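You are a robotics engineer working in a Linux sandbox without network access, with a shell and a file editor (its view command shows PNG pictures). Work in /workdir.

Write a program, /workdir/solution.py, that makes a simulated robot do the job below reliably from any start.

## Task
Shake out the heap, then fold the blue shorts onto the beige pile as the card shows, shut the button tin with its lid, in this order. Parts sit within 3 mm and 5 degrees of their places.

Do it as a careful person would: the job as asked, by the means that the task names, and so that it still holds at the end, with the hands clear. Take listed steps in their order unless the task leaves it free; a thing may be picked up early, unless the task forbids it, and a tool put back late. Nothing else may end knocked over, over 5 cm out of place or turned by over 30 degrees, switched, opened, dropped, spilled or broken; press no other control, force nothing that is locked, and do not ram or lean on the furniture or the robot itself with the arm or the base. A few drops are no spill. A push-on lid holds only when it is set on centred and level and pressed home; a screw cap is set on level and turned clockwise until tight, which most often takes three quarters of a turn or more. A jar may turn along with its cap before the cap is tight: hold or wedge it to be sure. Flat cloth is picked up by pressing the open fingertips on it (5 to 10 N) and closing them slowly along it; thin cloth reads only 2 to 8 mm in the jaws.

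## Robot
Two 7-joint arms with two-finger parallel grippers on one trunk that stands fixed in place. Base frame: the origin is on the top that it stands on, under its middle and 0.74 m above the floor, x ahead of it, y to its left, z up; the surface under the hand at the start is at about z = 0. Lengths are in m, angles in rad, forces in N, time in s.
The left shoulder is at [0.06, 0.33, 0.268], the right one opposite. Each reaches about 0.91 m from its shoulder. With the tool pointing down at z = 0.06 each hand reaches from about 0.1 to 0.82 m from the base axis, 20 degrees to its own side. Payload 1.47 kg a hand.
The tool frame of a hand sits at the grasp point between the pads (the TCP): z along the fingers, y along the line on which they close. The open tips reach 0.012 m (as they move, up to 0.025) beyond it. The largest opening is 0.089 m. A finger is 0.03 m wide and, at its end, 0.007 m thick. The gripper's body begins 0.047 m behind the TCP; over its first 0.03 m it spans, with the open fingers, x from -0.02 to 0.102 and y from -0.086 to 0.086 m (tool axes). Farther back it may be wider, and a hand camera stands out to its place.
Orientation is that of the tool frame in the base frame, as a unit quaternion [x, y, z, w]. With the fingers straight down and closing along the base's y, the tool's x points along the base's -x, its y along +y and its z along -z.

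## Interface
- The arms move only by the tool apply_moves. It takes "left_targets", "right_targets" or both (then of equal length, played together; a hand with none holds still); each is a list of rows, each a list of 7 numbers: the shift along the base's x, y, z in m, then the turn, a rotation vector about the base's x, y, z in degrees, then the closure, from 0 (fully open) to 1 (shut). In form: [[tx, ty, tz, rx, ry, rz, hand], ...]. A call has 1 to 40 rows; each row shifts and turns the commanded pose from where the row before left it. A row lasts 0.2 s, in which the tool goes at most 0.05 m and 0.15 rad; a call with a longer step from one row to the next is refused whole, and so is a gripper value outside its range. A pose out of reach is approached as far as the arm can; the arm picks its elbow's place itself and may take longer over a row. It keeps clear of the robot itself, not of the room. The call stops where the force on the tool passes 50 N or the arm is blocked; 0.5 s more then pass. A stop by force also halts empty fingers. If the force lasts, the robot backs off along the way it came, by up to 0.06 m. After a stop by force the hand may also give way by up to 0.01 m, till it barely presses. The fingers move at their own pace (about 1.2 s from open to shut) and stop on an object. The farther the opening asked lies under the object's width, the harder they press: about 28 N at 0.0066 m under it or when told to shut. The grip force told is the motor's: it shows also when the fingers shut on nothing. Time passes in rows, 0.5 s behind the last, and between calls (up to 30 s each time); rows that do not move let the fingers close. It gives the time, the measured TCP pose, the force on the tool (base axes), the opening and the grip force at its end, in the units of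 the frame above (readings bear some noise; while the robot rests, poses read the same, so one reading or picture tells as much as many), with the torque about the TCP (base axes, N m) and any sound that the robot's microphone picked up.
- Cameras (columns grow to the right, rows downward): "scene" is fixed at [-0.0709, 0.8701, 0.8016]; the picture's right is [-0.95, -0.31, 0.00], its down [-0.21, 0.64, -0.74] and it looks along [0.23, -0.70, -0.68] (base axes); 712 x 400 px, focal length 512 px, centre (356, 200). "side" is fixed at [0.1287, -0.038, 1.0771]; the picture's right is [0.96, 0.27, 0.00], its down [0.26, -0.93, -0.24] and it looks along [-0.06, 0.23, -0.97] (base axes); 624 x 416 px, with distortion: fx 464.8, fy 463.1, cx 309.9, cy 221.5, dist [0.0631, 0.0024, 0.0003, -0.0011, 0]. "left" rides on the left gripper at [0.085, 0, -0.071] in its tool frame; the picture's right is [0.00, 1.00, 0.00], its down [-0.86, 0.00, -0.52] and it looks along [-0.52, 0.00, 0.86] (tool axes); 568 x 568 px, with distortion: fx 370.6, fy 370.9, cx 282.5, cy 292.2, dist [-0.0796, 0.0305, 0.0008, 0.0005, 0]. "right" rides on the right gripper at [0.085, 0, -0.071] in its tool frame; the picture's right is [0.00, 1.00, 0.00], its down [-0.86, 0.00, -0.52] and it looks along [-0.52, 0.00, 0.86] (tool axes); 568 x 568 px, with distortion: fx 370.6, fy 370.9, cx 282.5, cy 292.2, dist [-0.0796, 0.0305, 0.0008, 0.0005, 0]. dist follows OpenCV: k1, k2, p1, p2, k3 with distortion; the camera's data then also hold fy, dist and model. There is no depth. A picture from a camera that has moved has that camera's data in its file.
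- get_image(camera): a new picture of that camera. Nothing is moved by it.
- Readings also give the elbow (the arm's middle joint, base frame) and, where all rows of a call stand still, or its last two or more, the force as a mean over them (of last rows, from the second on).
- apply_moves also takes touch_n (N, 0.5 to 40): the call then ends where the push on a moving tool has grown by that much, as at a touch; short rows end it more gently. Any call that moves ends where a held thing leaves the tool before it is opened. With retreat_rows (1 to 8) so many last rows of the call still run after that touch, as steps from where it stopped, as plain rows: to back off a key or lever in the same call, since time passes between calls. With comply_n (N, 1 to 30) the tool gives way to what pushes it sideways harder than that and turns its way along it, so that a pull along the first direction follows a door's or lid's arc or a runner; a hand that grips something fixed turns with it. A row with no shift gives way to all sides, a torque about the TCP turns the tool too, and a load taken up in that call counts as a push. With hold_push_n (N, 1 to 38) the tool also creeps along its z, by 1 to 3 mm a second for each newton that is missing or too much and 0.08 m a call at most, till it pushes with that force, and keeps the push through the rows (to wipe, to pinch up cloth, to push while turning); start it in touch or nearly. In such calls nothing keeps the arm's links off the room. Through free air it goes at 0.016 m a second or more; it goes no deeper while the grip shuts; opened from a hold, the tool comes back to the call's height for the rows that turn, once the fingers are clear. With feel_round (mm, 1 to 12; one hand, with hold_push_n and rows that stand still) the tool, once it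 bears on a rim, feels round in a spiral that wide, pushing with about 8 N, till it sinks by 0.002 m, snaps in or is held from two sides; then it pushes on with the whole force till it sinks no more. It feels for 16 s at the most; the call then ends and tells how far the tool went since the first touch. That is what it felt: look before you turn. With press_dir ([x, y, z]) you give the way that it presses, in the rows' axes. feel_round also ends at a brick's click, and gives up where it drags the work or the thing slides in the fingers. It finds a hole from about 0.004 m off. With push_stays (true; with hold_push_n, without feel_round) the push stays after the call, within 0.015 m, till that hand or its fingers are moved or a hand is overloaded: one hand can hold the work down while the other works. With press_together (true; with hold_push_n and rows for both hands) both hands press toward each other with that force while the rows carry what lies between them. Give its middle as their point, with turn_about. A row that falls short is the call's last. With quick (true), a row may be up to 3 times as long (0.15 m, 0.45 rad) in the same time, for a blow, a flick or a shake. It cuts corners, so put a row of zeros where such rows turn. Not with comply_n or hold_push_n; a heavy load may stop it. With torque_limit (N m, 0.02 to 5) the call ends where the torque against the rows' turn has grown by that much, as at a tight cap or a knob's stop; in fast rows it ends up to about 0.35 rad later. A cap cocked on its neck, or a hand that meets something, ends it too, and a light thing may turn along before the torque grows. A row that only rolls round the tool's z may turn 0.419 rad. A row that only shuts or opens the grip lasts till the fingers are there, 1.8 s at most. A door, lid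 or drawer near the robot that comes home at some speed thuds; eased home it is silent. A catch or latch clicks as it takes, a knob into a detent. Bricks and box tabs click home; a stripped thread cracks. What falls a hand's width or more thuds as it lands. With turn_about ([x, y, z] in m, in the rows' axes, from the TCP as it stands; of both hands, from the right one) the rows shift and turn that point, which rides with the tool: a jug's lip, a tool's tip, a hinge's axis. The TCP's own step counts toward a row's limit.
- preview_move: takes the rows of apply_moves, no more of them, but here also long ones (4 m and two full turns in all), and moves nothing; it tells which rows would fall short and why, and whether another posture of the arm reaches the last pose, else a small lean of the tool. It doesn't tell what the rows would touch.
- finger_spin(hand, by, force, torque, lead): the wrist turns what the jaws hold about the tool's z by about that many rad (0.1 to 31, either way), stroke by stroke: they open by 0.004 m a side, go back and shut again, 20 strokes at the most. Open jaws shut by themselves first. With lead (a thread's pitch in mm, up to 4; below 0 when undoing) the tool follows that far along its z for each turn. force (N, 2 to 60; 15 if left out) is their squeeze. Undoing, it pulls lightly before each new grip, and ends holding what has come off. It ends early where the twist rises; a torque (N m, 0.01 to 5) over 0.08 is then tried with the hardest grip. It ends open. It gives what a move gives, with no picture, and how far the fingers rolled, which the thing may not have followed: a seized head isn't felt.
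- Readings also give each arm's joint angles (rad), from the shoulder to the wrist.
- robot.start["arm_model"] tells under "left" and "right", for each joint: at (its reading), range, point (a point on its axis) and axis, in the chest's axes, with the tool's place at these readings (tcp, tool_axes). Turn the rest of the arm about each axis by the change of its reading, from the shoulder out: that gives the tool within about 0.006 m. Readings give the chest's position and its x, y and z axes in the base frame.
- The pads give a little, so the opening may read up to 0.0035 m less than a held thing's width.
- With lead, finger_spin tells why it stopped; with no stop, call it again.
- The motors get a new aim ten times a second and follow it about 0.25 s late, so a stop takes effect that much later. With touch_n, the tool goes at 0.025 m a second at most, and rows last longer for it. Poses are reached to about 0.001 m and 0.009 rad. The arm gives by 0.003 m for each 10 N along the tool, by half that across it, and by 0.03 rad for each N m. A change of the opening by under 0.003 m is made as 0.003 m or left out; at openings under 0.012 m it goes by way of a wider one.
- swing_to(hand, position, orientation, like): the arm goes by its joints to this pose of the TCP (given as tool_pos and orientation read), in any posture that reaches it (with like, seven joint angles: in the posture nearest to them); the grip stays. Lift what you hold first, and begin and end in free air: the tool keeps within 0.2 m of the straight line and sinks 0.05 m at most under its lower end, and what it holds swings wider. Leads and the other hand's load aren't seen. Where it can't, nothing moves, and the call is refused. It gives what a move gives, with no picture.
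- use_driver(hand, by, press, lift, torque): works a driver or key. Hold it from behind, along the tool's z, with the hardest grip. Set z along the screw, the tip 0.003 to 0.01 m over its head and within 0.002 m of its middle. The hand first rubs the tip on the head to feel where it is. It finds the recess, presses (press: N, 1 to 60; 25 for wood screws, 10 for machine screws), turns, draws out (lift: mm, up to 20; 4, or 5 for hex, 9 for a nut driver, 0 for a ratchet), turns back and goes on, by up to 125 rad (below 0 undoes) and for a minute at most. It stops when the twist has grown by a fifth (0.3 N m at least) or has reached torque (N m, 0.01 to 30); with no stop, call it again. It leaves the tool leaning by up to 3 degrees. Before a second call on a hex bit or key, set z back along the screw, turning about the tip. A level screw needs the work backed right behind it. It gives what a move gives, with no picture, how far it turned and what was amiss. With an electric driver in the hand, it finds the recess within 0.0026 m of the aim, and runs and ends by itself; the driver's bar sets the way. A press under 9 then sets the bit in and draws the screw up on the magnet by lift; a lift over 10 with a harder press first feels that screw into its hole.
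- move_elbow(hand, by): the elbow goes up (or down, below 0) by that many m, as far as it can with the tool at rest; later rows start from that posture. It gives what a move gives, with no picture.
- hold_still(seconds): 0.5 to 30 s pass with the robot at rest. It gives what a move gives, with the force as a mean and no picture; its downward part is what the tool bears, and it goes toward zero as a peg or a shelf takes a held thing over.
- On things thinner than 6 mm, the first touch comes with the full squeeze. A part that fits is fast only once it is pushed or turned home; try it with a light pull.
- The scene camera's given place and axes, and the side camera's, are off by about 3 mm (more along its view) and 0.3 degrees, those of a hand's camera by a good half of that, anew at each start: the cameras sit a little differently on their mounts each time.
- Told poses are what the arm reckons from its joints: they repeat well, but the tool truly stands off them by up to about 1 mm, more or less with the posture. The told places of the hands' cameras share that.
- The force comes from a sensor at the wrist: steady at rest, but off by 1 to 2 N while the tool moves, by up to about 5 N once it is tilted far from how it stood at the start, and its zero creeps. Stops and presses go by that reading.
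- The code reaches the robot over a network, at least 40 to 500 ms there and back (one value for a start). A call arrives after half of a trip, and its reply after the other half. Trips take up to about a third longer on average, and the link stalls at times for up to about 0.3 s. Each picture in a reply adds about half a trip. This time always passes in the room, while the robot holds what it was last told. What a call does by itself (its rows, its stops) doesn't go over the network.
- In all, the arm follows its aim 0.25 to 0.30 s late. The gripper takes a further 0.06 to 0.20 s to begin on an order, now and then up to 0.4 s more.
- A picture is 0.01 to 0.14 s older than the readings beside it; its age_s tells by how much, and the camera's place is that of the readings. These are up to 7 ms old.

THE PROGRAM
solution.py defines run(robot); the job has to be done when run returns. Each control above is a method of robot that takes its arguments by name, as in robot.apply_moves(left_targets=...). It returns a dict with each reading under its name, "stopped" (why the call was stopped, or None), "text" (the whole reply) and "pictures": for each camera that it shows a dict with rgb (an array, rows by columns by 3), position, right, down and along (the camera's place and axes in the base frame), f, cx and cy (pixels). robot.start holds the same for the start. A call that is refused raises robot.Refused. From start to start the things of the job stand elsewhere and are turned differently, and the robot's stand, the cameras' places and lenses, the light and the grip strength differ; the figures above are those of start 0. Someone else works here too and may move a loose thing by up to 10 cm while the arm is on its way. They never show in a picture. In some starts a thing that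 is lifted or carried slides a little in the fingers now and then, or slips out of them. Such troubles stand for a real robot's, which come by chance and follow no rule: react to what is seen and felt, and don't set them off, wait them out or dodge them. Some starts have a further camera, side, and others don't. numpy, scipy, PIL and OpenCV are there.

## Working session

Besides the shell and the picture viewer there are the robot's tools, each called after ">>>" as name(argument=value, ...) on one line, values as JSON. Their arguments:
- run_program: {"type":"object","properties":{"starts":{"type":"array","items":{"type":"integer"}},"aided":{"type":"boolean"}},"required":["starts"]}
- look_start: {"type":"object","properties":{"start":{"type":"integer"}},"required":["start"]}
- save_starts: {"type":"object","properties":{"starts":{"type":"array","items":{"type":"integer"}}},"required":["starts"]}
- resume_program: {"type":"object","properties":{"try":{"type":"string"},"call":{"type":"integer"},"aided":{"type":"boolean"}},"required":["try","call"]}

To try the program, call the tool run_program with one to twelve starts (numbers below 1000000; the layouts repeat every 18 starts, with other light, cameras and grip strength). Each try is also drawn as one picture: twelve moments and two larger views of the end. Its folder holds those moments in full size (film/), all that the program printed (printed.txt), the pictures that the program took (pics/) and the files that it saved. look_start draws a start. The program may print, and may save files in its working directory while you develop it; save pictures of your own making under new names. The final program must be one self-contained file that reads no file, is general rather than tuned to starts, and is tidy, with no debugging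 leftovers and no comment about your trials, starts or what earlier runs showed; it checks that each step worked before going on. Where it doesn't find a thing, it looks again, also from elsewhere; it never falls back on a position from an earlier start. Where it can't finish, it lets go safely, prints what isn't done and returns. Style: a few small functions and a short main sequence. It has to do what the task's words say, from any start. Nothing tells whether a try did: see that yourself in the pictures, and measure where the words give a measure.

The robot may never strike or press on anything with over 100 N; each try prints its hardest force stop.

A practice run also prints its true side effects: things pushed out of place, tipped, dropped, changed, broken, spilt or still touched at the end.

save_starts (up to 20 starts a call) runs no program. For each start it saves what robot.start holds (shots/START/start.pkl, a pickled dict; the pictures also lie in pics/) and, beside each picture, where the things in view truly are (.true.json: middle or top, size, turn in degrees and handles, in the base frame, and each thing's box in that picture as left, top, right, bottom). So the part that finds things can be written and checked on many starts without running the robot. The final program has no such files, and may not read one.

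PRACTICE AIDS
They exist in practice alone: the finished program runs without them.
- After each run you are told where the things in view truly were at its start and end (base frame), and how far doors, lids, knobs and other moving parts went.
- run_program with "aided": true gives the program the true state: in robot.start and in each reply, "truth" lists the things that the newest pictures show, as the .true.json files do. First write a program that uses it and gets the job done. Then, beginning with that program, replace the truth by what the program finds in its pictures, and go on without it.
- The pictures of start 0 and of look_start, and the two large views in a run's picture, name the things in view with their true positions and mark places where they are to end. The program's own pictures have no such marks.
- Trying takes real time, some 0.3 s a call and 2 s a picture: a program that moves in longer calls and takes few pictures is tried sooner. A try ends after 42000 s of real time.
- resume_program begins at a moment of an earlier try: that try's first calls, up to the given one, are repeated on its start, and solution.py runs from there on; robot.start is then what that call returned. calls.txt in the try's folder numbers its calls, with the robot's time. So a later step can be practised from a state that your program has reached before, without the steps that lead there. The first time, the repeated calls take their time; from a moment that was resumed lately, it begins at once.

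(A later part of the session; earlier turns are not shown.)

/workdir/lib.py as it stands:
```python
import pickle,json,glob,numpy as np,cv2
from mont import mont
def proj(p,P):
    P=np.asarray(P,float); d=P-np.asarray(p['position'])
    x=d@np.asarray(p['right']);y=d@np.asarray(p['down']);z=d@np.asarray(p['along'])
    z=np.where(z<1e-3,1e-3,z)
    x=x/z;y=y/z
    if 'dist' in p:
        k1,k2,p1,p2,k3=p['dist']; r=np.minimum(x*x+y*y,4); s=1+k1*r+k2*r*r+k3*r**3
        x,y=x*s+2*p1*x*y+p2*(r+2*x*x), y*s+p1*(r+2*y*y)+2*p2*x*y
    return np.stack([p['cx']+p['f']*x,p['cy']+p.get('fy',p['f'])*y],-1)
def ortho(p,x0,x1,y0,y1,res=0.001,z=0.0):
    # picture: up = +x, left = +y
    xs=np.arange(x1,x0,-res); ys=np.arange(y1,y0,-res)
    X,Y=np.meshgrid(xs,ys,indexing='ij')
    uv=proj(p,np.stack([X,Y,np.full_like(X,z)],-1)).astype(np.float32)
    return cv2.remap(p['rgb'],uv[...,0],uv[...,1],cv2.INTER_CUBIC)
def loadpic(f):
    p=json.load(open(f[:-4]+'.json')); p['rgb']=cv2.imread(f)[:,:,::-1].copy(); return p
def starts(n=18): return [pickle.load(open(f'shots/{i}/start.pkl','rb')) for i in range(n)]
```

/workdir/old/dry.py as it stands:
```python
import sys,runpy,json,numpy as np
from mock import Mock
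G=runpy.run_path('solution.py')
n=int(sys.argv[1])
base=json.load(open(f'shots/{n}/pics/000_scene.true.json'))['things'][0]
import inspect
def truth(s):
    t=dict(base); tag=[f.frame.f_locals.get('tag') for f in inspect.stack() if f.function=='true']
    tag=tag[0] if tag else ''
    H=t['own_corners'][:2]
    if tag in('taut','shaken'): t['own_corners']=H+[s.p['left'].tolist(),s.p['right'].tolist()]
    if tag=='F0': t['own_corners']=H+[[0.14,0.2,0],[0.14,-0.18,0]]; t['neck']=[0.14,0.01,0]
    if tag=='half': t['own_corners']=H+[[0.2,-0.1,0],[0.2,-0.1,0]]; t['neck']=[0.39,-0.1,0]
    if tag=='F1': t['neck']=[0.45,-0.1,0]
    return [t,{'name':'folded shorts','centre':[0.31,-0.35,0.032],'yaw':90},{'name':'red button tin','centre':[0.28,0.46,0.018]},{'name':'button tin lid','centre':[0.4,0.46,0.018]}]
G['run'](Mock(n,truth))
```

```bash
cd /workdir; grep -n "^def " old/main019.py; sed -n '/^def pinch/,/^def take_heap/p;/^def draw_in/,/^def check_fold/p' old/main019.py
```

```text
44:def note(*args, **more):
50:def unit(v):
54:def heading(deg):
58:def bearing(v):
82:def attitude(hand, state):
201:def overhead(hand, x, y, height=0.5):
207:def sideways(hand, target, back, z, turn=90, lean=40):
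213:def viewpoint(hand, turn=VIEW_TURNS[0]):
217:def tips_at(place, z, lean=(0, 0), **more):
223:def shake(hands, times, depth=0.09):
229:def project(pic, points):
240:def sample(pic, image, points):
245:def unhidden(pic):
252:def blue(pic, least):
258:def largest(mask):
263:def plane(z):
267:def find_pile(pic):
291:def ground(pile):
296:def cloth_map(pics, pile, thickness=0.005):
308:def lower_edge(pic, empty):
325:def lowest_tip(pics, empties):
337:def find_disc(pic, disc, near, reach):
360:def overlap(cloth, frame, outline, upto):
367:def edge_at(points, down, side):
377:def locate_pile(arms):
386:def survey(arms, pile, y, thickness=0.005, hands=HANDS):
395:def pinch(arms, pile, grips, thickness=0.006, force=6):
407:def take_heap(arms, pile):
424:def views(arms, hand, turns):
433:def find_lowest(arms, holder, length, yaw):
450:def take_lowest(arms, holder, length):
472:def hand_over(arms, giver, length):
485:def lay_open(arms, y, length):
498:def open_shorts(cloth):
509:def shake_out(arms, pile, y, holder):
529:def fold_legs(arms, pile, shorts, local):
551:def draw_in(arms, shorts):
565:def doubled_shorts(cloth):
582:def take_fold_line(arms, pile, shorts, local):
603:def fold_onto_pile(arms, pile, y):
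632:def check_fold(arms, pile):
645:def regain(arms, pile):
654:def fold_shorts(arms):
664:def look_for(arms, disc, spot, height, yaw, reach):
671:def locate_disc(arms, disc):
682:def lower_on(arms, spot, start, end):
688:def feel_top(arms, spot):
694:def take_lid(arms):
706:def shut_tin(arms):
729:def let_go(arms):
738:def attempt(arms, step, times, until):
751:def run(robot):
def pinch(arms, pile, grips, thickness=0.006, force=6):
    """Press the open fingertips on the cloth and close them along it."""
    floor = ground(pile)
    under = {h: floor[np.linalg.norm(GRID - g.at, axis=2) < 0.025 + g.gap / 2] for h, g in grips.items()}
    z = {h: under[h].max() + thickness + 0.004 for h in grips}
    sink = max(z[h] - under[h].min() for h in grips)
    arms.move({**{h: tips_at(g.at, z[h] + 0.08, g.lean, yaw=g.yaw, gap=g.gap) for h, g in grips.items()}, "speed": 0.08},
              {h: dict(up=-0.08) for h in grips})
    still = {h: {} for h in grips}
    arms.carry(grips, {**still, "rows": int(sink / 0.0032) + 1}, {**{h: dict(gap=0.0) for h in grips}, "rows": 6}, still, hold_push_n=force)


def take_heap(arms, pile):
def draw_in(arms, shorts):
    """Press the doubled shorts at the waist and slide them in, square, until their fold line lies on the table."""
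    spots = {"left": shorts.local(arms.tcp("left")[:2]), "right": np.array([0.05, 0.035])}
    arms.move({"right": tips_at(shorts.at(*spots["right"]), 0.12, yaw=shorts.angle - 90, gap=0.02), "speed": 0.07}, {"right": dict(up=-0.1)})
    arms.move({"right": {}, "rows": 4}, hold_push_n=6)
    note("pressed", arms=arms)
    target = Frame([WAIST_X, shorts.origin[1]], 0)
    turned = {h: dict(at=target.at(*shorts.local(arms.tcp(h)[:2])), yaw=arms.state[h][3] - shorts.angle) for h in HANDS}
    arms.move(turned, speed=0.012, hold_push_n=6)
    arms.move({h: dict(up=0.014) for h in HANDS}, {"left": dict(gap=0.04), "right": dict(up=0.1)})
    here = arms.tcp("left")
    arms.move({"left": dict(at=here + [0, P["brush"], 0.012]), "speed": 0.02}, {"left": dict(at=here + [0.02, P["brush"] + 0.02, 0.1])})


def doubled_shorts(cloth):
    """Frame of the doubled shorts, with the origin at the waist end of their fold."""
    points = GRID[cloth]
    corner = points[np.argmax(points @ [-1, -1])]
    rough = Frame(corner, 0).local(points)
    downs = np.arange(0.04, 0.23, 0.02)
    slope, offset = np.polyfit(downs, [edge_at(rough, down, -1) for down in downs], 1)
    shorts = Frame(corner + [0, offset], np.degrees(np.arctan(slope)))
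    local = shorts.local(points)
    shorts = Frame(shorts.at(np.percentile(local[(local[:, 1] > 0.02) & (local[:, 1] < 0.17), 0], 1), 0), shorts.angle)
    fit = overlap(cloth, shorts, HALF, 0.26)
    note("doubled", cloth=cloth, frame=shorts, fit=fit)
    if fit < 0.75:
        raise Trouble("the legs do not lie on each other")
    return shorts


def take_fold_line(arms, pile, shorts, local):
    """Pinch both ends of the fold line, and look under the left one whether the lower leg came along."""
    for more in (0.0, 0.01, 0.02):
        gaps = {"left": P["gap"] + more / 2, "right": 0.05}
        downs = {"left": P["fold"] + P["skew"], "right": P["fold"]}
        edges = {h: edge_at(local, downs[h], SIDE[h]) for h in HANDS}
        bites = {"left": P["bite"] + more, "right": 0.02}
        grips = {h: Grip(shorts.at(downs[h], edges[h] - SIDE[h] * bites[h]), shorts.angle + 90 * SIDE[h], gaps[h],
                         -P["lean"] * shorts.axes[1] * (h == "left")) for h in HANDS}
        pinch(arms, pile, {h: grips[h] for h in (["left"] if more else HANDS)}, thickness=0.01, force=P["force"])
        arms.carry(HANDS, {"left": dict(up=0.09)})
        under = [[*shorts.at(downs["left"] + d, edges["left"] - o), 0.003] for d in (-0.01, 0, 0.01) for o in (0.01, 0.02, 0.03)]
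        pic = arms.picture("left")
        left_behind = sample(pic, blue(pic, -0.15), [under]).mean()
        note("scooped", arms=arms, at=grips["left"].at, left_behind=left_behind)
        if left_behind < 0.5:
            return grips
        arms.move({"left": dict(up=-0.08)}, {"left": dict(gap=gaps["left"])}, {"left": dict(up=0.08)})
    raise Trouble("the lower leg does not come along")


def fold_onto_pile(arms, pile, y):
    """Lift the doubled shorts by their fold line and draw them out on the pile, waistband on top."""
    cloth = survey(arms, pile, y + 0.1)
    shorts = doubled_shorts(cloth)
    grips = take_fold_line(arms, pile, shorts, shorts.local(GRID[cloth]))
    spots = {h: shorts.local(g.at) - [g.gap / 2 - 0.005, 0] for h, g in grips.items()}

    def pair(frame, back, z, lean=0.0, wider=0.0, **more):
        return {**{h: tips_at(frame.at(spots[h][0] - back, spots[h][1] + wider * (h == "left")), z, -lean * frame.axes[0],
                              yaw=frame.angle + 90 * SIDE[h]) for h in HANDS}, **more}

    arms.carry(HANDS, pair(shorts, 0.03, 0.18), pair(shorts, 0.08, 0.38))
    before = arms.tcp("left")
    arms.carry(HANDS, pair(shorts, 0.08, 0.38, wider=0.05), touch_n=3)
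    spots["left"][1] += (arms.tcp("left") - before)[:2] @ shorts.axes[1] - 0.006
    note("stretched", arms=arms, spots=spots)
    target, reach = Frame(pile.at(0, 0.005), pile.angle), np.mean([spot[0] for spot in spots.values()])

    def over(down, height, **more):
        return pair(target, reach - down, PILE_TOP + height, 30, **more)

    arms.carry(HANDS, pair(shorts, 0.08, 0.38), *shake(HANDS, 2, 0.06), over(0.1, reach + 0.08, speed=0.05), {"rows": 2})
    note("over pile", arms=arms)
    arms.carry(HANDS, over(-0.015, reach + 0.03, rows=5), {"rows": 2}, over(0.03, reach - 0.035), over(reach - 0.04, 0.07, speed=0.03),
               over(reach, 0.028, speed=0.02), speed=0.05)
    note("on pile", arms=arms)
    arms.move({h: dict(gap=0.05) for h in HANDS}, over(reach + 0.005, 0.045, speed=0.02), over(reach + 0.03, 0.16))


def check_fold(arms, pile):
```

```bash
cd /workdir; cat sur/g3.py; cat sur/g.py | head -80; cat res10.py
```

```text
from g2 import *
def settle(n):
    k,r=params(n); s=Sim(**k); x,y=r.uniform(0.135,0.155),s.pile[1]+r.uniform(0.46,0.5)
    X=np.c_[x+s.V[:,0],y+s.V[:,1],np.full(s.N,0.003)]; X[:,2]+=np.clip((s.pile[1]+0.40-X[:,1])/0.06,0,1)*0.04; X[:,0]+=0.05
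    s.set(X); s.grab('a',[s.vid(0,0.12),s.vid(0,-0.12)]); s.move(0.8); s.move(0.8,a=s.hand['a'][:3]-[0.05,0,0]); s.drop('a'); s.move(0.3); return s.save()
def W(s,down=0.31,cols=(2,2),slack=0.005,top=(0.15,0.21),speed=0.2,way=WAY,short=0.01,over=0.0,keep=False):
    c=s.corners(); o=np.array([c[2:,0].mean(),c[2,1]-0.185]); rest={h:edge(s,h,d,c)-[0,short] for h,d,c in zip('lr',(0.01,down),cols)}
    a={h:s.hand[h][:3].copy() for h in'lr'}; L=np.linalg.norm(rest['l']-rest['r'])-slack
    for u,z in way:
        g={h:np.r_[a[h][:2]+u*(o+rest[h]-a[h][:2]),0.012+0.04*(1-min(u,1))+z*(k-0.04)] for h,k in zip('lr',top)}
        q={'l':R(0,0,-25*min(1,3*u+0.3)),'r':R(0,5*u,10*u)}
        d=g['r']-g['l']; g['r'][0]=g['l'][0]+np.sqrt(L*L-d[1]**2-d[2]**2)
        s.move(speed=speed,**{h:[*g[h],*q[h]] for h in'lr'})
    s.move(0.3); s.move(0.5,**{h:[*s.hand[h][:2],0.009,*R(0,0,-80)] for h in'lr'}); s.drop('r'); s.drop('l'); s.move(0.8)
if __name__=='__main__':
    with Pool(2) as p: pickle.dump(p.map(settle,range(12),1),open('g0.pk','wb'))
    bench([(W,dict(depth=0,down=d,top=t)) for d,t in((0.26,(0.15,0.21)),(0.29,(0.15,0.21)),(0.32,(0.15,0.21)),(0.35,(0.15,0.21)),(0.26,(0.1,0.13)),(0.29,(0.1,0.13)),(0.32,(0.1,0.13)))])
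"""H-fold with grips as the real hands have them"""
from seq import *
import os
def params(n):
    r=np.random.default_rng(200+n)
    return dict(Lg=0.012+0.007*((n*7)%12)/11,mu_c=r.uniform(0.3,0.6),mu_t=0.35,air=r.uniform(0.3,2.5),h=[0.024,0.027,0.031][n%3],dt=0.003,pile=(0.19,r.uniform(-0.53,-0.42))),r
def R(yaw=0,lx=0,ly=0): return (Rot.from_rotvec([ly,-lx,0],degrees=True)*Rot.from_euler('z',yaw,degrees=True)).as_rotvec(degrees=True)
def pose(s,name,ids,offs,t=0.3):
    """bring the held vertices to these offsets in the hand"""
    old=np.array([o for _,o in s.held[name]])
    for u in np.linspace(0.1,1,10):
        s.held[name]=list(zip(ids,old+(offs-old)*u)); s.move(t/10)
def make(a):
    n,depth=a; k,r=params(n); s=Sim(**k); x,y=r.uniform(0.165,0.2),r.uniform(-0.05,0.02)
    X=np.c_[x+s.V[:,0],y+s.V[:,1],np.full(s.N,0.003)]; X[:,2]+=np.clip((s.pile[1]+0.40-X[:,1])/0.06,0,1)*0.04
    s.set(X); c=s.V[s.vid(0.463,-0.3)]; d=hd(135+r.uniform(-8,8)); e=np.array([-d[1],d[0]]); D=(s.V-c)@d; E=(s.V-c)@e
    ids=[int(i) for i in np.flatnonzero((abs(D-depth)<0.017)&(abs(E)<0.045))]
    s.grab('r',ids,[*(c+depth*d+[x,y]),0.043]); s.grab('a',[s.vid(0,0.1),s.vid(0,-0.1)])
    # hand frame at yaw 0: the diagonal along -x, the cloth upright
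    sign=1 if n%4<2 else -1; M=Rot.from_euler('x',90*sign,degrees=True)*Rot.from_euler('z',45,degrees=True)
    s.move(0.8,r=[x+0.42,y-0.285,0.06,*(Rot.from_euler('z',-90,degrees=True)*M).as_rotvec(degrees=True)])
    s.held['r']=[(i,M.apply(o)) for i,o in s.held['r']]; s.hand['r'][3:]=R(-90)
    s.move(0.8); s.drop('a'); s.move(0.2); return s.save()
def load(n,depth):
    f=f'g{depth}.pk'; s=Sim(**params(n)[0]); s.load(pickle.load(open(f,'rb'))[n]); s.k=n; return s
def take(s,cols):
    """pinch across the edge: the outer columns stand up in the pads"""
    c=s.corners(); o=(c[2]+c[3])[:2]/2; rows=np.unique(s.V[:,0])[:2] if s.h>0.03 else np.unique(s.V[:,0])[:2]; ids=[]; offs=[]
    for d in rows:
        line=np.flatnonzero((s.V[:,0]==d)&(s.V[:,1]<0)); line=line[np.argsort(s.V[line,1])][:cols]; w=s.V[line[-1],1]-s.V[line,1]
        ids+=[int(i) for i in line]; offs+=[[d-rows.mean(),-0.002*(q>0),min(q,2*w[cols//2]-q) if cols>2 else q] for q in w]
    inner=[ids[cols-1],ids[-1]]; s.grab('l',ids,s.X[inner].mean(0)); pose(s,'l',ids,np.array(offs)); return o,s.V[inner].mean(0)*[1,-1]
def mismatch(s):
    top=np.flatnonzero(s.V[:,1]<-1e-6); m=cKDTree(s.V).query(s.V[top]*[1,-1])[1]; d=s.X[top]-s.X[m]; line=abs(s.V[top,0]-0.25)<0.04
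    hip=line&(s.V[top,1]<-0.24)
    return np.r_[nrm(d)[line].max(),d[hip].mean(0)[:2],s.X[top][line,2].max()]
def trial(a):
    n,f,kw=a; kw=dict(kw); s=load(n,kw.pop('depth',0.025)); f(s,**kw); m=mismatch(s)
    s.view(f'{n} {np.round(1000*m).astype(int).tolist()}'.replace(', ',','),size=160,span=0.46); return m,s.shots[-1]
def bench(variants,ns=range(12)):
    out=[]
    with Pool(2) as p:
        for f,kw in variants:
            Z=p.map(trial,[(n,f,kw) for n in ns],1); M=1000*np.array([r[0] for r in Z]); out.append([r[1] for r in Z])
            print(f.__name__,kw,M[:,0].round().astype(int).tolist(),'hip',np.median(M[:,1:3],0).round(),flush=True)
    sheet(out)
def taut(s):
    """largest strain-free distance between the hands, with their present orientations"""
    P={h:(np.array([i for i,_ in s.held[h]]),Rot.from_rotvec(s.hand[h][3:],degrees=True).apply([o for _,o in s.held[h]])) for h in'lr'}
    u=s.hand['r'][:3]-s.hand['l'][:3]; u/=np.linalg.norm(u)
    return (np.linalg.norm(s.V[P['l'][0]][:,None]-s.V[P['r'][0]],axis=2)+(P['l'][1]@u)[:,None]-P['r'][1]@u).min()
WAY=((0.06,0.45),(0.25,0.85),(0.5,1),(0.85,0.25),(1,0))
def tri(s,cols=2,slack=0.0,top=(0.15,0.22),speed=0.2,yaw=(-90,-90),lx=0,ly=(0,0),roll=-25,way=WAY,short=0.0):
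    o,end=take(s,cols); s.move(0.4,r=[*s.hand['r'][:3],*R(yaw[0],lx,ly[0])])
    a={h:s.hand[h][:3].copy() for h in'lr'}; rest={'l':end-[0,short],'r':np.array([0.44,0.285-short])}
    for u,z in way:
        g={h:np.r_[a[h][:2]+u*(o+rest[h]-a[h][:2]),0.02+0.04*(1-min(u,1))+z*(k-0.04)] for h,k in zip('lr',top)}
        q={'l':R(0,0,roll*min(1,3*u+0.3)),'r':R(yaw[0]+u*(yaw[1]-yaw[0]),lx,ly[0]+u*(ly[1]-ly[0]))}
        keep=copy.deepcopy(s.hand); s.hand={h:np.r_[g[h],q[h]] for h in'lr'}; L=taut(s)-slack; s.hand=keep
        d=g['r']-g['l']; g['r'][0]=g['l'][0]+np.sqrt(L*L-d[1]**2-d[2]**2)
        s.move(speed=speed,**{h:[*g[h],*q[h]] for h in'lr'})
    s.move(0.5); s.move(0.3,l=[*s.hand['l'][:2],0.008]); s.drop('r'); s.move(1.0)
if __name__=='__main__':
    with Pool(2) as p:
        for d in(0.025,0.01): pickle.dump(p.map(make,[(n,d) for n in range(12)],1),open(f'g{d}.pk','wb'))


def _run(robot):
    arms = Arms(robot)
    pile = arms.pile = Frame([0.193, -0.531], 3.0)
    arms.state = {"left": np.zeros(7), "right": np.array([0.595, -0.326, 0.07, -90, 0, 0, 0.0])}
    arms.state["left"] = arms.goal("left", **overhead("left", 0.25, -0.05, 0.56))
    for h in HANDS:
        arms.sync(h)
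    P["has_side"] = True
    cloth = cloth_map([arms.picture("left")], pile)
    shorts = open_shorts(cloth)
    fold_legs(arms, pile, shorts, shorts.local(GRID[cloth]))
    finish(arms, pile)
```

```bash
cd /workdir; sed -n '/^def shake_out/,/^def check_fold/p' old/main018.py; grep -n "^P = \|^WAIST_X\|^TABLE_EDGE\|^LAY" old/main018.py old/main019.py; sed -n '/^def fold_legs/,/^def draw_in/p' old/main019.py; sed -n '/^def fold_shorts/,/^# ---/p' old/main019.py
```

```text
def shake_out(arms, pile, y, holder):
    """Go from lowest tip to lowest tip until the hands have both outer hem corners and the shorts come to lie open."""
    length, ready = 0.56, P["first"]
    for _ in range(12):
        length = take_lowest(arms, holder, length)
        if not (ready and length > 0.6):
            holder, length, ready = hand_over(arms, holder, length), 0.68, True
            continue
        lay_open(arms, y, length)
        free, holder = holder, OTHER[holder]
        arms.move({free: dict(gap=FULL)}, {free: dict(up=0.2), "speed": 0.07})
        if open_shorts(survey(arms, pile, y, hands=[free])):
            arms.move({holder: dict(gap=FULL)}, {holder: dict(up=0.2), "speed": 0.07})
            return
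        note("again", arms=arms)
        arms.carry([holder], {free: sideways(free, HANG_AT, 0.26, 0.3), holder: dict(at=[0.5, y + 0.2 * SIDE[holder], 0.3])}, speed=0.07)
        length, ready = 0.68, False
    raise Trouble("the shorts do not come open")


def fold_legs(arms, pile, y):
    """Lay the right half on the left one, by its waist corner and its hip."""
    cloth = survey(arms, pile, y)
    shorts = open_shorts(cloth)
    if not shorts:
        raise Trouble("the shorts do not lie open")
    local = shorts.local(GRID[cloth])
    downs = {"right": min(0.255, TABLE_EDGE - 0.03 - shorts.at(0, -0.27)[0]), "left": 0.025}
    edges = {h: (edge_at(local, down, -1), edge_at(local, down, 1)) for h, down in downs.items()}
    grips = {h: Grip(shorts.at(downs[h], edges[h][0] + 0.008), shorts.angle, 0.04) for h in downs}
    for h, grip in grips.items():
        arms.swing(h, [*grip.at, 0.14], grip.yaw, [0, 0], FULL)
    pinch(arms, pile, grips)

    def swept(turn, rise=0.0, out=0.0):
        legs = {}
        for h, (source, target) in edges.items():
            middle, radius = (source + target) / 2, (target - source) / 2 - 0.025
            z = TIPS + 0.02 + PILE_TOP * (1 - turn / 180) + P["lift1"] * np.sin(np.radians(turn)) + rise
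            legs[h] = dict(at=[*shorts.at(downs[h], middle - radius * np.cos(np.radians(turn)) + out), z],
                           lean=[0, -25 * SIDE[h] * min(turn / 90, 1)])
        return legs

    arms.carry(HANDS, *[swept(turn) for turn in (25, 55, 90, 125, 155, 180)])
    note("leg held", arms=arms)
    arms.move({h: dict(gap=0.04) for h in HANDS}, {**swept(180, 0.015, P["brush"]), "speed": 0.02}, swept(180, 0.09, P["brush"] + 0.02))
    arms.move({"right": dict(at=[0.45, y - 0.1, 0.25]), "speed": 0.08})


def doubled_shorts(cloth):
    """Frame of the doubled shorts, with the origin at the waist end of their fold."""
    points = GRID[cloth]
    corner = points[np.argmax(points @ [-1, -1])]
    rough = Frame(corner, 0).local(points)
    downs = np.arange(0.04, 0.23, 0.02)
    slope, offset = np.polyfit(downs, [edge_at(rough, down, -1) for down in downs], 1)
    shorts = Frame(corner + [0, offset], np.degrees(np.arctan(slope)))
    local = shorts.local(points)
    shorts = Frame(shorts.at(np.percentile(local[(local[:, 1] > 0.02) & (local[:, 1] < 0.17), 0], 1), 0), shorts.angle)
    fit = overlap(cloth, shorts, HALF, 0.26)
    note("doubled", cloth=cloth, frame=shorts, fit=fit)
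    if fit < 0.75:
        raise Trouble("the legs do not lie on each other")
    return shorts


def edge_grip(shorts, local, hand, kind):
    g, inward = GRIPS[kind], -SIDE[hand] * shorts.axes[1]
    scoop = kind[0] == "S"
    down = min(0.245 if scoop else 0.262, TABLE_EDGE - (0.01 if scoop else g["gap"] / 2) - max(shorts.at(0, 0)[0], shorts.at(0, 0.26)[0]))
    out = edge_at(local, down, SIDE[hand]) - SIDE[hand] * g["bite"]
    return Grip(shorts.at(down, out), shorts.angle + (0 if scoop else 90 * SIDE[hand]), g["gap"], -inward * g["gap"] / 2 * scoop,
                np.outer(g["leans"], inward))


def fold_onto_pile(arms, pile, y):
    """Lift the doubled shorts by their fold line and draw them out on the pile, waistband on top."""
    cloth = survey(arms, pile, y + 0.1)
    shorts = doubled_shorts(cloth)
    local = shorts.local(GRID[cloth])
    kinds = {"right": P["right"]}
    for n, kinds["left"] in enumerate(P["left"]):
        grips = {h: edge_grip(shorts, local, h, kinds[h]) for h in HANDS}
        pinch(arms, pile, {h: grips[h] for h in (["left"] if n else HANDS)}, thickness=0.01, force=GRIPS[kinds["left"]]["force"])
        if note("scooped", arms=arms, kinds=kinds, grips=grips):
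            break
    spots = {h: shorts.local(g.at) for h, g in grips.items()}
    scoop = {h: kinds[h][0] == "S" for h in HANDS}
    ends = {h: spots[h][0] - (0 if scoop[h] else grips[h].gap / 2 - 0.005) for h in HANDS}
    wider = 0.0

    def pair(frame, back, z, lean=0.0, extra=0.0, apart=0.0, **more):
        return {**{h: tips_at(frame.at(ends[h] - back, spots[h][1] + (wider + extra) * (h == "left") + SIDE[h] * apart * scoop[h]), z,
                              -SIDE[h] * P["hold"] * frame.axes[1] if scoop[h] else -lean * frame.axes[0],
                              yaw=frame.angle + grips[h].yaw - shorts.angle) for h in HANDS}, **more}

    arms.carry(HANDS, pair(shorts, 0.03, 0.18), pair(shorts, 0.08, 0.38))
    before = arms.tcp("left")
    arms.carry(HANDS, pair(shorts, 0.08, 0.38, extra=0.05), touch_n=3)
    wider = (arms.tcp("left") - before)[:2] @ shorts.axes[1] - 0.006
    note("stretched", arms=arms, wider=wider, spots=spots)
    target, reach = Frame(pile.at(0, 0.005), pile.angle), np.mean(list(ends.values()))

    def over(down, height, **more):
        return pair(target, reach - down, PILE_TOP + height, 30, **more)

    arms.carry(HANDS, pair(shorts, 0.08, 0.38), *shake(HANDS, 2, 0.06), over(0.1, reach + 0.08, speed=0.05), {"rows": 2})
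    note("over pile", arms=arms)
    start = [over(0.03, reach + 0.04, rows=2), over(0.03, reach + 0.01), over(0.04, reach - 0.035)] if P["swing"] else \
        [over(-0.015, reach + 0.03, rows=5), {"rows": 2}, over(0.03, reach - 0.035)]
    arms.carry(HANDS, *start, over(reach - 0.04, 0.07, speed=0.03), over(reach, 0.028, speed=0.02), speed=0.05)
    note("on pile", arms=arms)
    arms.move({h: dict(gap=0.025 if scoop[h] else 0.05) for h in HANDS}, over(reach + 0.005, 0.045, apart=0.05, speed=0.02),
              over(reach + 0.03, 0.16, apart=0.07))
    note("done", arms=arms, pile=pile)


def regain(arms, pile):
    """Get the shorts into one hand, from wherever they are; tells which."""
    holders = [h for h in HANDS if arms.holds(h)]
    if len(holders) == 2:
        return hand_over(arms, min(HANDS, key=lambda h: arms.tcp(h)[2]), 0.2)
    arms.move({h: dict(gap=FULL) for h in HANDS if h not in holders}, {h: dict(z=max(arms.tcp(h)[2], 0.25)) for h in HANDS})
    return holders[0] if holders else take_heap(arms, pile)


def fold_shorts(arms):
    pile = locate_pile(arms)
    y = pile.at(0.135, 0.46)[1]
    shake_out(arms, pile, y, regain(arms, pile))
    fold_legs(arms, pile, y)
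    fold_onto_pile(arms, pile, y)


# ---------------------------------------------------------------- tin

def look_for(arms, disc, spot, height, yaw, reach):
    """Look down with the left hand, the spot a little ahead of what the fingers may hold."""
    goal = dict(at=[*(spot - 0.07 * heading(yaw)), height - 0.105], yaw=yaw, lean=31 * heading(yaw))
    arms.move({"left": goal}, speed=0.07)
    return find_disc(arms.picture("left"), disc, spot, reach)


def locate_disc(arms, disc):
    """Middle of a round thing, from two opposite views, in which the camera's errors cancel."""
    for x, y, yaw in ((0.30, 0.40, 70), (0.30, 0.54, -70), (0.36, 0.47, 0)):
        spot = look_for(arms, disc, np.array([x, y]), 0.42, yaw, 0.2)
        if spot is not None:
            first, second = (look_for(arms, disc, spot, 0.25, yaw, 0.05) for yaw in (-80, 100))
            if first is not None and second is not None and np.linalg.norm(first - second) < 0.015:
                return (first + second) / 2
    raise Trouble(f"the {disc.name} is not seen")


def lower_on(arms, spot, start, end):
    """Lower the upright left hand over a spot until it touches."""
    arms.move({"left": dict(at=[*spot, 0.11], yaw=30, lean=[0, 0]), "speed": 0.07}, {"left": dict(z=start)})
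    arms.move({"left": dict(z=end)}, touch_n=3)


def feel_top(arms, spot):
    arms.move({"left": dict(z=max(arms.tcp("left")[2], 0.1))}, {"left": dict(gap=0.02)})
    lower_on(arms, spot, 0.085, 0.03)
    return arms.tcp("left")[2] - TIPS


def take_lid(arms):
    lid = locate_disc(arms, LID)
    top = feel_top(arms, lid)
    note("lid top", arms=arms, top=top, at=lid)
    if top < 0.012:
        raise Trouble("the lid is not where it was seen")
    arms.move({"left": dict(up=0.015)})
    arms.move({"left": dict(gap=0.075)}, {"left": dict(z=top + 0.008)}, {"left": dict(gap=0.0)}, {"left": dict(z=0.12)})
    if abs(arms.width("left") - 2 * LID.radius) > 0.004:
        raise Trouble("the lid is not in the fingers")


def shut_tin(arms):
    take_lid(arms)
    tin = locate_disc(arms, TIN)
    if not arms.holds("left"):
        raise Trouble("the lid has left the fingers")
    lower_on(arms, tin, 0.075, 0.04)
    note("lid set", arms=arms, at=tin)
    if arms.tcp("left")[2] < 0.043:
        raise Trouble("the tin is not under the lid")
    arms.move({"left": dict(gap=0.075)})
    feel_top(arms, tin)
    arms.move({"left": {}, "rows": 5}, hold_push_n=25)
    top = arms.tcp("left")[2] - TIPS
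    note("lid pressed", arms=arms, top=top, at=tin)
    arms.move({"left": dict(z=0.12)})
    if abs(top - SHUT.top) > 0.004 or look_for(arms, SHUT, tin, 0.3, 30, 0.008) is None:
        raise Trouble("the lid does not sit on the tin")


# ---------------------------------------------------------------- job

def let_go(arms):
    """Set down on the free middle of the table whatever the hands hold, and lift them clear."""
    for h in HANDS:
        if arms.holds(h):
            arms.move({h: dict(z=max(arms.tcp(h)[2], 0.2))}, {h: dict(at=[0.33, 0.12 + 0.13 * SIDE[h], 0.2], lean=[0, 0])}, {h: dict(z=0.07)})
            arms.move({h: dict(z=0.025)}, touch_n=3)
        arms.move({h: dict(gap=FULL)}, {h: dict(z=max(arms.tcp(h)[2], 0.25))})


def attempt(arms, step, times):
    for _ in range(times):
        try:
            step(arms)
            return True
        except Trouble as trouble:
            note("trouble", arms=arms, what=trouble)
    return False


def run(robot):
    arms = Arms(robot)
    arms.swing("right", **overhead("right", 0.36, -0.36, 0.465))
    arms.swing("left", **overhead("left", 0.32, 0.2))
    if P["lid"]:
        for _ in range(3):
            if attempt(arms, shut_tin, 1):
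                break
            let_go(arms)
    if P["cloth"]:
        attempt(arms, fold_shorts, 3)
old/main018.py:15:TABLE_EDGE = 0.485
old/main018.py:29:P = dict(spread=(0.86, 0.86), late=0, first=False, lift1=0.16, brush=0.03, left=["S1"], right="S1", hold=50, swing=True, lid=False, cloth=True)
old/main019.py:15:TABLE_EDGE, WAIST_X = 0.485, 0.16
old/main019.py:30:P = dict(yaws=(60, 0, 110, 30), spread=0.86, brush=0.03, hem=0.42, hem_out=0.026, bite=0.015, gap=0.07, lean=0, force=9, skew=0.016, fold=0.262, lid=False, cloth=True, redo=False)
def fold_legs(arms, pile, shorts, local):
    """Lay the right half on the left one, by its waist corner and the hem corner that the right hand still holds."""
    right, left = (edge_at(local, 0.025, side) for side in (-1, 1))
    grip = Grip(shorts.at(0.025, right + 0.008), shorts.angle, 0.04)
    pinch(arms, pile, {"left": grip})
    starts = {h: shorts.local(arms.tcp(h)[:2]) for h in HANDS}
    ends = {"left": np.array([0.025, left - 0.025]), "right": np.array([P["hem"], edge_at(local, 0.22, 1) + 0.005 + P["hem_out"]])}
    ends["right"][0] -= max(shorts.at(*ends["right"])[0] - 0.6, 0)

    def swept(turn, rise=0.0, out=0.0):
        share = (1 - np.cos(np.radians(turn))) / 2
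        return {h: dict(at=[*shorts.at(*(starts[h] + share * (ends[h] - starts[h]) + [0, out])),
                            TIPS + 0.02 + PILE_TOP * (1 - turn / 180) + radius * np.sin(np.radians(turn)) + rise],
                        lean=[0, -25 * min(turn / 90, 1) * (h == "left")]) for h, radius in (("left", 0.15), ("right", 0.24))}

    arms.carry(HANDS, *[swept(turn) for turn in (20, 45, 70, 90, 110, 135, 160, 180)])
    note("leg held", arms=arms)
    arms.move({"left": {}, "rows": 5}, hold_push_n=6, push_stays=True)
    arms.move({"right": dict(gap=FULL)}, {"right": dict(up=0.15), "speed": 0.07})
    draw_in(arms, shorts)


def draw_in(arms, shorts):
def fold_shorts(arms):
    pile = arms.pile = arms.pile or locate_pile(arms)
    y = np.clip(pile.at(0.135, 0.46)[1], -0.05, -0.01)
    fold_legs(arms, pile, *shake_out(arms, pile, y, regain(arms, pile)))
    fold_onto_pile(arms, pile, y)
    check_fold(arms, pile)


# ---------------------------------------------------------------- tin
```

```bash
cd /workdir; cat sur/g2.py sur/b2.py; cat dl.sh dry.py mock.py; ls runs
```

```text
from g import *
def edge(s,name,down,cols):
    ds=np.unique(s.V[:,0]); rows=np.sort(ds[np.argsort(abs(ds-down))[:2]]); ids=[]; offs=[]
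    for d in rows:
        line=np.flatnonzero((s.V[:,0]==d)&(s.V[:,1]<0)); line=line[np.argsort(s.V[line,1])][:cols]; w=s.V[line[-1],1]-s.V[line,1]
        ids+=[int(i) for i in line]; offs+=[[d-rows.mean(),-0.002*(q>0),min(q,2*w[cols//2]-q) if cols>2 else q] for q in w]
    inner=[ids[cols-1],ids[-1]]; s.grab(name,ids,s.X[inner].mean(0)); pose(s,name,ids,np.array(offs)); return s.V[inner].mean(0)*[1,-1]
def flat(s,x=None):
    r=np.random.default_rng(s.k); x,y=x or r.uniform(0.165,0.2),r.uniform(-0.05,0.02); s.drop('r')
    X=np.c_[x+s.V[:,0],y+s.V[:,1],np.full(s.N,0.003)]; X[:,2]+=np.clip((s.pile[1]+0.40-X[:,1])/0.06,0,1)*0.04; s.set(X); s.keys=np.zeros(0,int); return np.array([x,y])
def two(s,down=0.44,cols=(2,2),slack=0.0,top=(0.15,0.22),speed=0.2,roll=-25,way=WAY,short=0.01,x=None,far=(25,25)):
    o=flat(s,x); rest={h:edge(s,h,d,c)-[0,short] for h,d,c in zip('lr',(0.01,down),cols)}; s.move(0.6)
    a={h:s.hand[h][:3].copy() for h in'lr'}; L=np.linalg.norm(rest['l']-rest['r'])-slack
    for u,z in way:
        g={h:np.r_[a[h][:2]+u*(o+rest[h]-a[h][:2]),0.012+0.04*(1-min(u,1))+z*(k-0.04)] for h,k in zip('lr',top)}
        q={'l':R(0,0,roll*min(1,3*u+0.3)),'r':R(20*u,far[0]*u,far[1]*u)}
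        d=g['r']-g['l']; g['r'][0]=g['l'][0]+np.sqrt(L*L-d[1]**2-d[2]**2)
        s.move(speed=speed,**{h:[*g[h],*q[h]] for h in'lr'})
    s.move(0.5); s.move(0.3,l=[*s.hand['l'][:2],0.008]); s.drop('r'); s.move(1.0)
if __name__=='__main__': bench([(two,{}),(two,dict(slack=0.01)),(two,dict(slack=0.005,far=(35,-10),roll=-45)),(two,dict(down=0.38,slack=0.005)),(two,dict(down=0.33,slack=0.005,x=0.15)),(two,dict(down=0.33,slack=0.005,x=0.15,top=(0.12,0.16))),(two,dict(cols=(3,3),slack=0.005))])
from bench import *
def near(s,p,r=0.03):
    """per layer, the two vertices nearest to p"""
    out=[]
    for g in(1,-1):
        D=np.hypot((s.X[:,0]-p[0])*1.5,s.X[:,1]-p[1])+(g*s.V[:,1]<-1e-6)+(s.X[:,2]<-0.01); out+=[int(i) for i in np.argsort(D)[:1]]
    return sorted(set(out))
def t(a):
    n,strip,lay=a; k,r=params(n); s=Sim(**k); doubled(s,strip,r.uniform(-3,3)); fold=0.255
    for h,o in(('l',0.235-strip*0.7),('r',0.01)): s.grab(h,near(s,[0.175+fold,-0.04+o]))
    a,b=s.hand['l'].copy(),s.hand['r'].copy(); ref=np.array([0.175,-0.04]); sp={h:s.hand[h][:2]-ref for h in'lr'}; reach=(sp['l'][0]+sp['r'][0])/2
    def go(org,back,z,**k): s.move(**{h:[*(org+sp[h]-[back,0]),z] for h in'lr'},**k)
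    go(ref,0.03,0.18); go(ref,0.08,0.38); shake(s,2,0.06)
    def over(down,h,**k): go(s.pile+[0,0.005],reach-down,0.04+h,**k)
    over(0.1,reach+0.08,speed=0.25); s.move(0.6); over(-0.015,reach+0.03,t=1.0); s.move(0.6); over(0.03,reach-0.035,speed=0.23); over(reach-0.04,0.07,speed=0.14); over(reach+0.005,0.02,speed=0.1)
    s.drop('l'); s.drop('r'); s.move(0.6)
    L=s.X[:,:2]-s.pile; off=np.r_[L.min(0),L.max(0)]-[-0.001,0,0.272,0.306]; r=rough(s)
    s.view(f'{1000*r[0]:.0f}/{1000*r[1]:.0f} {np.round(1000*off).astype(int).tolist()}'.replace(' ',''),size=170,span=0.42,mid=[*(s.pile+[0.135,0.15]),0.04])
    return s.shots[-1]
with Pool(2) as p: sheet([p.map(t,[(n,st,0) for n in range(12)],1) for st in(0,0.045)])
#!/bin/bash
python3 dry.py "$@" | tail -3; grep -E "WRIST|REACH|CLOSE|Trace|Error|^#[0-9]+ (trouble|again)" log.txt | sed -E 's/ [Fq]\[[^]]*\]//g' | cut -c1-230; tail -1 log.txt | cut -c1-30
import sys,numpy as np
from mock import Mock
src=open('main.py').read()+open('dev.py').read()+"VARIANTS={}\n"+open('fake.py').read()+"REAL=False\n"
G={}; exec(src,G)
yp=float(sys.argv[1]); ang=float(sys.argv[2])
G['find_pile']=lambda pic: G['Frame'](np.array([0.31,yp])-G['Frame']([0,0],ang).at(0.131,0.158),ang)
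G['P'].update(eval(sys.argv[3]) if len(sys.argv)>3 else {})
G['run'](Mock(0))
"""kinematic dry run: checks row limits, reach and joint ranges"""
import sys,pickle,json,runpy,numpy as np,cv2
from scipy.spatial.transform import Rotation as Rot
import kin
class Refused(Exception): pass
class Mock:
    Refused=Refused
    def __init__(s,n,truth=None):
        s.start=pickle.load(open(f'shots/{n}/start.pkl','rb')); s.n=n; s.t=0
        s.q={h:np.array(s.start[h+'_joint angles']) for h in('left','right')}
        s.p={h:np.array(s.start[h+'_tool_pos']) for h in s.q}; s.r={h:Rot.from_quat(s.start[h+'_orientation']) for h in s.q}; s.g={h:0 for h in s.q}
        s.truth=truth; s.poly=np.array([[0.2,-0.05],[0.38,-0.08],[0.36,0.18],[0.22,0.2]])
    def reply(s,warn=''):
        d={'stopped':None,'text':warn,'time':s.t,'pictures':{}}
        for h in s.q:
            d.update({h+'_tool_pos':s.p[h].tolist(),h+'_orientation':s.r[h].as_quat().tolist(),h+'_gripper_width':max(0.089*(1-s.g[h]),0.004),h+'_ft_force':[0,0,0],h+'_joint angles':s.q[h].tolist()})
        return d
    def swing_to(s,hand,position,orientation,like):
        s.p[hand]=np.array(position); s.r[hand]=Rot.from_quat(orientation); s.q[hand],e=kin.ik(hand,s.p[hand],s.r[hand],like); s.t+=3.5
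        return s.reply()
    def apply_moves(s,left_targets=None,right_targets=None,quick=False,**kw):
        warn={}; T={h:t for h,t in(('left',left_targets),('right',right_targets)) if t}
        n=len(next(iter(T.values()))); assert n<=40 and all(len(t)==n for t in T.values())
        assert not(quick and 'hold_push_n' in kw)
        for i in range(n):
            for h,t in T.items():
                r=np.array(t[i]); k=3 if quick else 1
                assert np.linalg.norm(r[:3])<=0.05*k+1e-9 and np.radians(np.linalg.norm(r[3:6]))<=0.15*k+1e-9 and 0<=r[6]<=1,r
                s.p[h]=s.p[h]+r[:3]; s.r[h]=Rot.from_rotvec(r[3:6],degrees=True)*s.r[h]; s.g[h]=r[6]
                if np.abs(r[:6]).max()>1e-9:
                    q0=s.q[h].copy()
                    s.q[h],e=kin.ik(h,s.p[h],s.r[h],q0)
                    if s.q[h][5]<0.35: warn['w'+h]=f'WRIST {h} {s.q[h][5]:.2f} at {np.round(s.p[h],2)}'
                    if e>0.02: warn[h]=f'REACH {h} {e:.2f} at {np.round(s.p[h],2)} q{np.round(s.q[h],1)}'
            d=s.clear()
            if d[0]<0.0: warn['c']=f'CLOSE {d[0]:.3f} {d[1]}'
        s.t+=0.2*n+0.8
        return s.reply(' '.join(warn.values()))
    def balls(s,h):
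        p,R,P=kin.fk(h,s.q[h],True); B=[]
        for a,b,r,nm in((P[0]-[0,0,0.25],P[1],0.065,'base'),(P[1],P[3],0.06,'upper'),(P[3],P[4],0.055,'fore'),(P[4],p-0.247*R[:,2],0.055,'wrist'),(p-0.247*R[:,2],p-0.07*R[:,2],0.045,'hand'),(p+R@[0.03,0,-0.08],p+R@[0.09,0,-0.07],0.02,'cam'),(p-0.05*R[:,2],p+0.015*R[:,2],0.02,'finger')):
            B+=[(a+(b-a)*t,r,nm) for t in np.linspace(0,1,5)]
        return B
    def clear(s):
        a,b=s.balls('left'),s.balls('right')
        D=np.linalg.norm(np.array([x[0] for x in a])[:,None]-np.array([x[0] for x in b])[None],axis=2)-np.array([x[1] for x in a])[:,None]-np.array([x[1] for x in b])[None]
        i,j=np.unravel_index(D.argmin(),D.shape); return D.min(),(a[i][2],b[j][2])
    def get_image(s,camera):
        s.t+=0.35; p=dict(s.start['pictures'][camera])
        if camera in s.q:
            R=s.r[camera]; p.update(position=s.p[camera]+R.apply([0.085,0,-0.071]),right=R.apply([0,1,0]),down=R.apply([-0.857,0,-0.515]),along=R.apply([-0.515,0,0.857]))
            from lib import proj
            im=np.full((568,568,3),(160,90,40),np.uint8)
            o='left' if camera=='right' else 'right'
            P=np.c_[s.poly,np.zeros(len(s.poly))]
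            if s.p[o][2]>0.65: P=s.p[o]+np.array([[0,0,0],[0.1,0,-0.3],[0,0,-0.6],[-0.1,0,-0.3]])
            cv2.fillPoly(im,[np.clip(proj(p,P),-2000,2000).astype(np.int32)],(90,105,130)); p['rgb']=im
        out={'pictures':{camera:p},'text':'taken','stopped':None}
        if s.truth: out['truth']=s.truth(s)
        return out
    def hold_still(s,seconds): s.t+=seconds; return s.reply()
    def move_elbow(s,hand,by): s.t+=1.5; return s.reply()
002_start6
003_start6
004_start0
004_start1
004_start2
004_start3
004_start4
004_start5
006_start1
006_start11
006_start13
006_start14
006_start17
006_start22
006_start3
006_start31
006_start4
006_start6
006_start8
006_start9
007_start0
007_start1
008_start2
008_start3
009_start13
009_start8
009_start9
010_start0
010_start13
010_start3
010_start8
010_start9
011_start0
011_start13
011_start3
011_start4
011_start8
011_start9
012_start0
012_start1
012_start11
012_start13
012_start17
012_start2
012_start3
012_start4
012_start5
012_start6
012_start8
012_start9
013_start3
014_start0
015_start0
015_start1
015_start3
016_start0
016_start1
016_start13
016_start4
016_start5
016_start8
017_start4
018_start0
018_start1
018_start11
018_start13
018_start17
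018_start2
018_start3
018_start4
018_start5
018_start6
018_start8
018_start9
019_start1
019_start10
019_start12
019_start13
019_start15
019_start16
019_start2
019_start3
019_start5
019_start6
019_start7
019_start9
020_start10
021_start10
```

```bash
cd /workdir; cat pn.py dual.py fin.py; python3 dual.py 0.05,0.62,-0.2,0.37 0.0016 4 $(python3 pn.py 018 doubled 2 0 1 2 3 4 5 6 8 9 11 13 17); cat fake.py
```

```text
# pn.py run start tag [k]: picture files taken at the call before the log line with this tag
import sys,re,glob
def calls(d):
    return [l.split()[-1] for l in open(d+'/calls.txt')]
def picmap(d):
    fs=sorted(f for f in glob.glob(d+'/pics/*.png') if not f.split('/')[-1].startswith('000'))
    idx=[i+1 for i,c in enumerate(calls(d)) if c=='get_image']
    return dict(zip(idx[-len(fs):],fs))
def find(d,tag,k=2):
    m=picmap(d); out=[]
    for l in open(d+'/log.txt'):
        if l.startswith('#') and l.split(' ',1)[1].startswith(tag):
            n=int(l.split()[0][1:]); out.append([m[i] for i in sorted(m) if i<=n][-k:])
    return out
if __name__=='__main__':
    k=int(sys.argv[3])
    for s in sys.argv[4:]:
        for fs in find(f'runs/{sys.argv[1]}_start{s}',sys.argv[2],k): print(','.join(fs))
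# dual.py box res cols  left.png,right.png ... : stitched ortho
from lib import *
import sys
def view(fs,box,res,z=0.005):
    x0,x1,y0,y1=box
    xs=np.arange(x1,x0,-res); ys=np.arange(y1,y0,-res); X,Y=np.meshgrid(xs,ys,indexing='ij')
    o=None;best=np.full(X.shape,9.)
    for f in fs:
        p=loadpic(f); im=ortho(p,x0,x1,y0,y1,res,z).astype(np.float32)
        uv=proj(p,np.stack([X,Y,np.full_like(X,z)],-1)); x=(uv[...,0]-p['cx'])/p['f']; y=(uv[...,1]-p['cy'])/p['f']
        d=np.hypot(X-p['position'][0],Y-p['position'][1])+(~(((abs(x)<.34)|(y<.12))&(y<.68)&(abs(x)<.74)&(y>-.76)))*2
        m=im[...,2]>im[...,0]
        if m.any(): im*=115/np.median(im[m])
        if o is None:o=im.copy()
        o[d<best]=im[d<best]; best=np.minimum(best,d)
    g=np.log(o.mean(2)+5); d=cv2.GaussianBlur(g,(0,0),0.0007/res)-cv2.GaussianBlur(g,(0,0),0.005/res)
    o=o*np.exp(np.clip(d,-0.15,0.15)*2*(o[...,2]>o[...,0]))[...,None]
    o=np.ascontiguousarray(np.clip(o,0,255).astype(np.uint8)[...,::-1])
    for x in np.arange(np.ceil(x0*20)/20,x1,0.05):
        for y in np.arange(np.ceil(y0*20)/20,y1,0.05): cv2.circle(o,(int((y1-y)/res),int((x1-x)/res)),1,(255,255,255),-1)
    for x in np.arange(np.ceil(x0*10)/10,x1,0.1): cv2.putText(o,'%.1f'%x,(2,int((x1-x)/res)+4),0,0.4,(255,255,255))
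    for y in np.arange(np.ceil(y0*10)/10,y1,0.1): cv2.putText(o,'%.1f'%y,(int((y1-y)/res)-10,o.shape[0]-4),0,0.4,(255,255,255))
    return o
if __name__=='__main__':
    box=eval(sys.argv[1]); res=float(sys.argv[2]); cols=int(sys.argv[3]); fs=sys.argv[4:]
    cv2.imwrite('v/a.png',mont([view(f.split(','),box,res) for f in fs],cols,None,[f.split(',')[0][5:].replace('pics/','') for f in fs]))
# fin.py RUN starts : final overhead views in the pile's frame, with the pile outline
import sys,re,numpy as np,cv2
from lib import *
from pn import find
OUT=np.array([[0,0],[0,0.19],[0.04,0.19],[0.075,0.205],[0.075,0.30],[0.24,0.29],[0.27,0.278],[0.27,0]])
def pview(f,o,a,z=0.058,res=0.0009,box=(-0.05,0.33,-0.05,0.35),outline=OUT):
    p=loadpic(f); a=np.radians(a); A=np.array([[np.cos(a),np.sin(a)],[-np.sin(a),np.cos(a)]])
    U,V=np.meshgrid(np.arange(box[1],box[0],-res),np.arange(box[3],box[2],-res),indexing='ij')
    XY=o+np.stack([U,V],-1)@A
    uv=proj(p,np.dstack([XY,np.full(U.shape,z)])).astype(np.float32)
    im=cv2.remap(p['rgb'],uv[...,0],uv[...,1],cv2.INTER_CUBIC).astype(np.float32)
    m=im[...,2]>im[...,0]
    if m.any(): im*=115/np.median(im[m])
    g=np.log(np.maximum(im.mean(2),0)+5); d=cv2.GaussianBlur(g,(0,0),0.0007/res)-cv2.GaussianBlur(g,(0,0),0.005/res)
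    im=im*np.exp(np.clip(d,-0.15,0.15)*2*m)[...,None]
    im=np.ascontiguousarray(np.clip(im,0,255).astype(np.uint8)[...,::-1])
    cv2.polylines(im,[np.stack([(box[3]-outline[:,1])/res,(box[1]-outline[:,0])/res],1).astype(np.int32)],True,(0,255,255),1)
    return im
if __name__=='__main__':
    ims=[];lab=[]
    for s in sys.argv[2:]:
        d=f'runs/{sys.argv[1]}_start{s}'
        L=[l for l in open(d+'/log.txt') if re.match(r'#\d+ done pile',l)]
        for l,fs in zip(L,find(d,'done',3)):
            m=re.search(r'pile (\[.*?\]) (\S+)',l)
            ims.append(pview(fs[0],np.array(eval(m[1])),float(m[2]))); lab.append(s)
    cv2.imwrite('v/a.png',mont(ims,4,None,lab))


# ======== kinematic rehearsal: no cloth is touched
STAGE = {"n": 0}
_survey = survey


def survey(arms, pile, y, thickness=0.005, hands=HANDS):
    arms.move({h: overhead(h, 0.32, y + 0.17 * SIDE[h]) if len(hands) > 1 else overhead(h, 0.25, y, 0.56) for h in hands}, speed=0.08)
    STAGE["n"] += 1
    if STAGE["n"] == 1:
        return np.hypot(GX - 0.28, (GY - 0.08) * 0.8) < 0.1
    if STAGE["n"] == 2 and P.get("fail"):
        P["fail"] = 0; STAGE["n"] = 1
        return np.hypot(GX - 0.28, (GY - 0.08) * 0.8) < 0.1
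    if STAGE["n"] == 2:
        return Frame([P.get("wx", 0.185), y], P.get("wa", 0)).mask(np.vstack([HALF, HALF[::-1] * [1, -1]])) & (GX < 0.51)
    return Frame([P.get("wx", 0.185), y], 0).mask(HALF) & (GX < 0.51)


def lower_edge(pic, empty):
    return np.full(GX.shape, 0.08)


def lowest_tip(pics, empties):
    return np.array([HANG_AT[0] + P.get("dx", 0), HANG_AT[1] + P.get("dy", 0), 0.08])


AID = False
CAP = 999
Arms.width = lambda self, hand: 0.003
_goal = Arms.goal


def goal(self, hand, **k):
    s = _goal(self, hand, **k)
    if REAL and s[1] > -0.15 and s[1] < 0.27 and 0.13 < s[0] < 0.45:
        s[2] = max(s[2], 0.17 if s[0] > 0.2 or s[1] > -0.1 else 0)
    return s


Arms.goal = goal
_move = Arms.move


def move(self, *legs, **k):
    k.pop("hold_push_n", None); k.pop("push_stays", None); k.pop("touch_n", None)
    return _move(self, *legs, **k)


Arms.move = move
REAL = True
_blue = blue


def blue(pic, least):
    return _blue(pic, least) * (least > -0.1)


def shut_tin(arms):
    pass
_check = check_fold


def check_fold(arms, pile):
    _check(arms, pile)
    return pile.mask(FOLDED)
```

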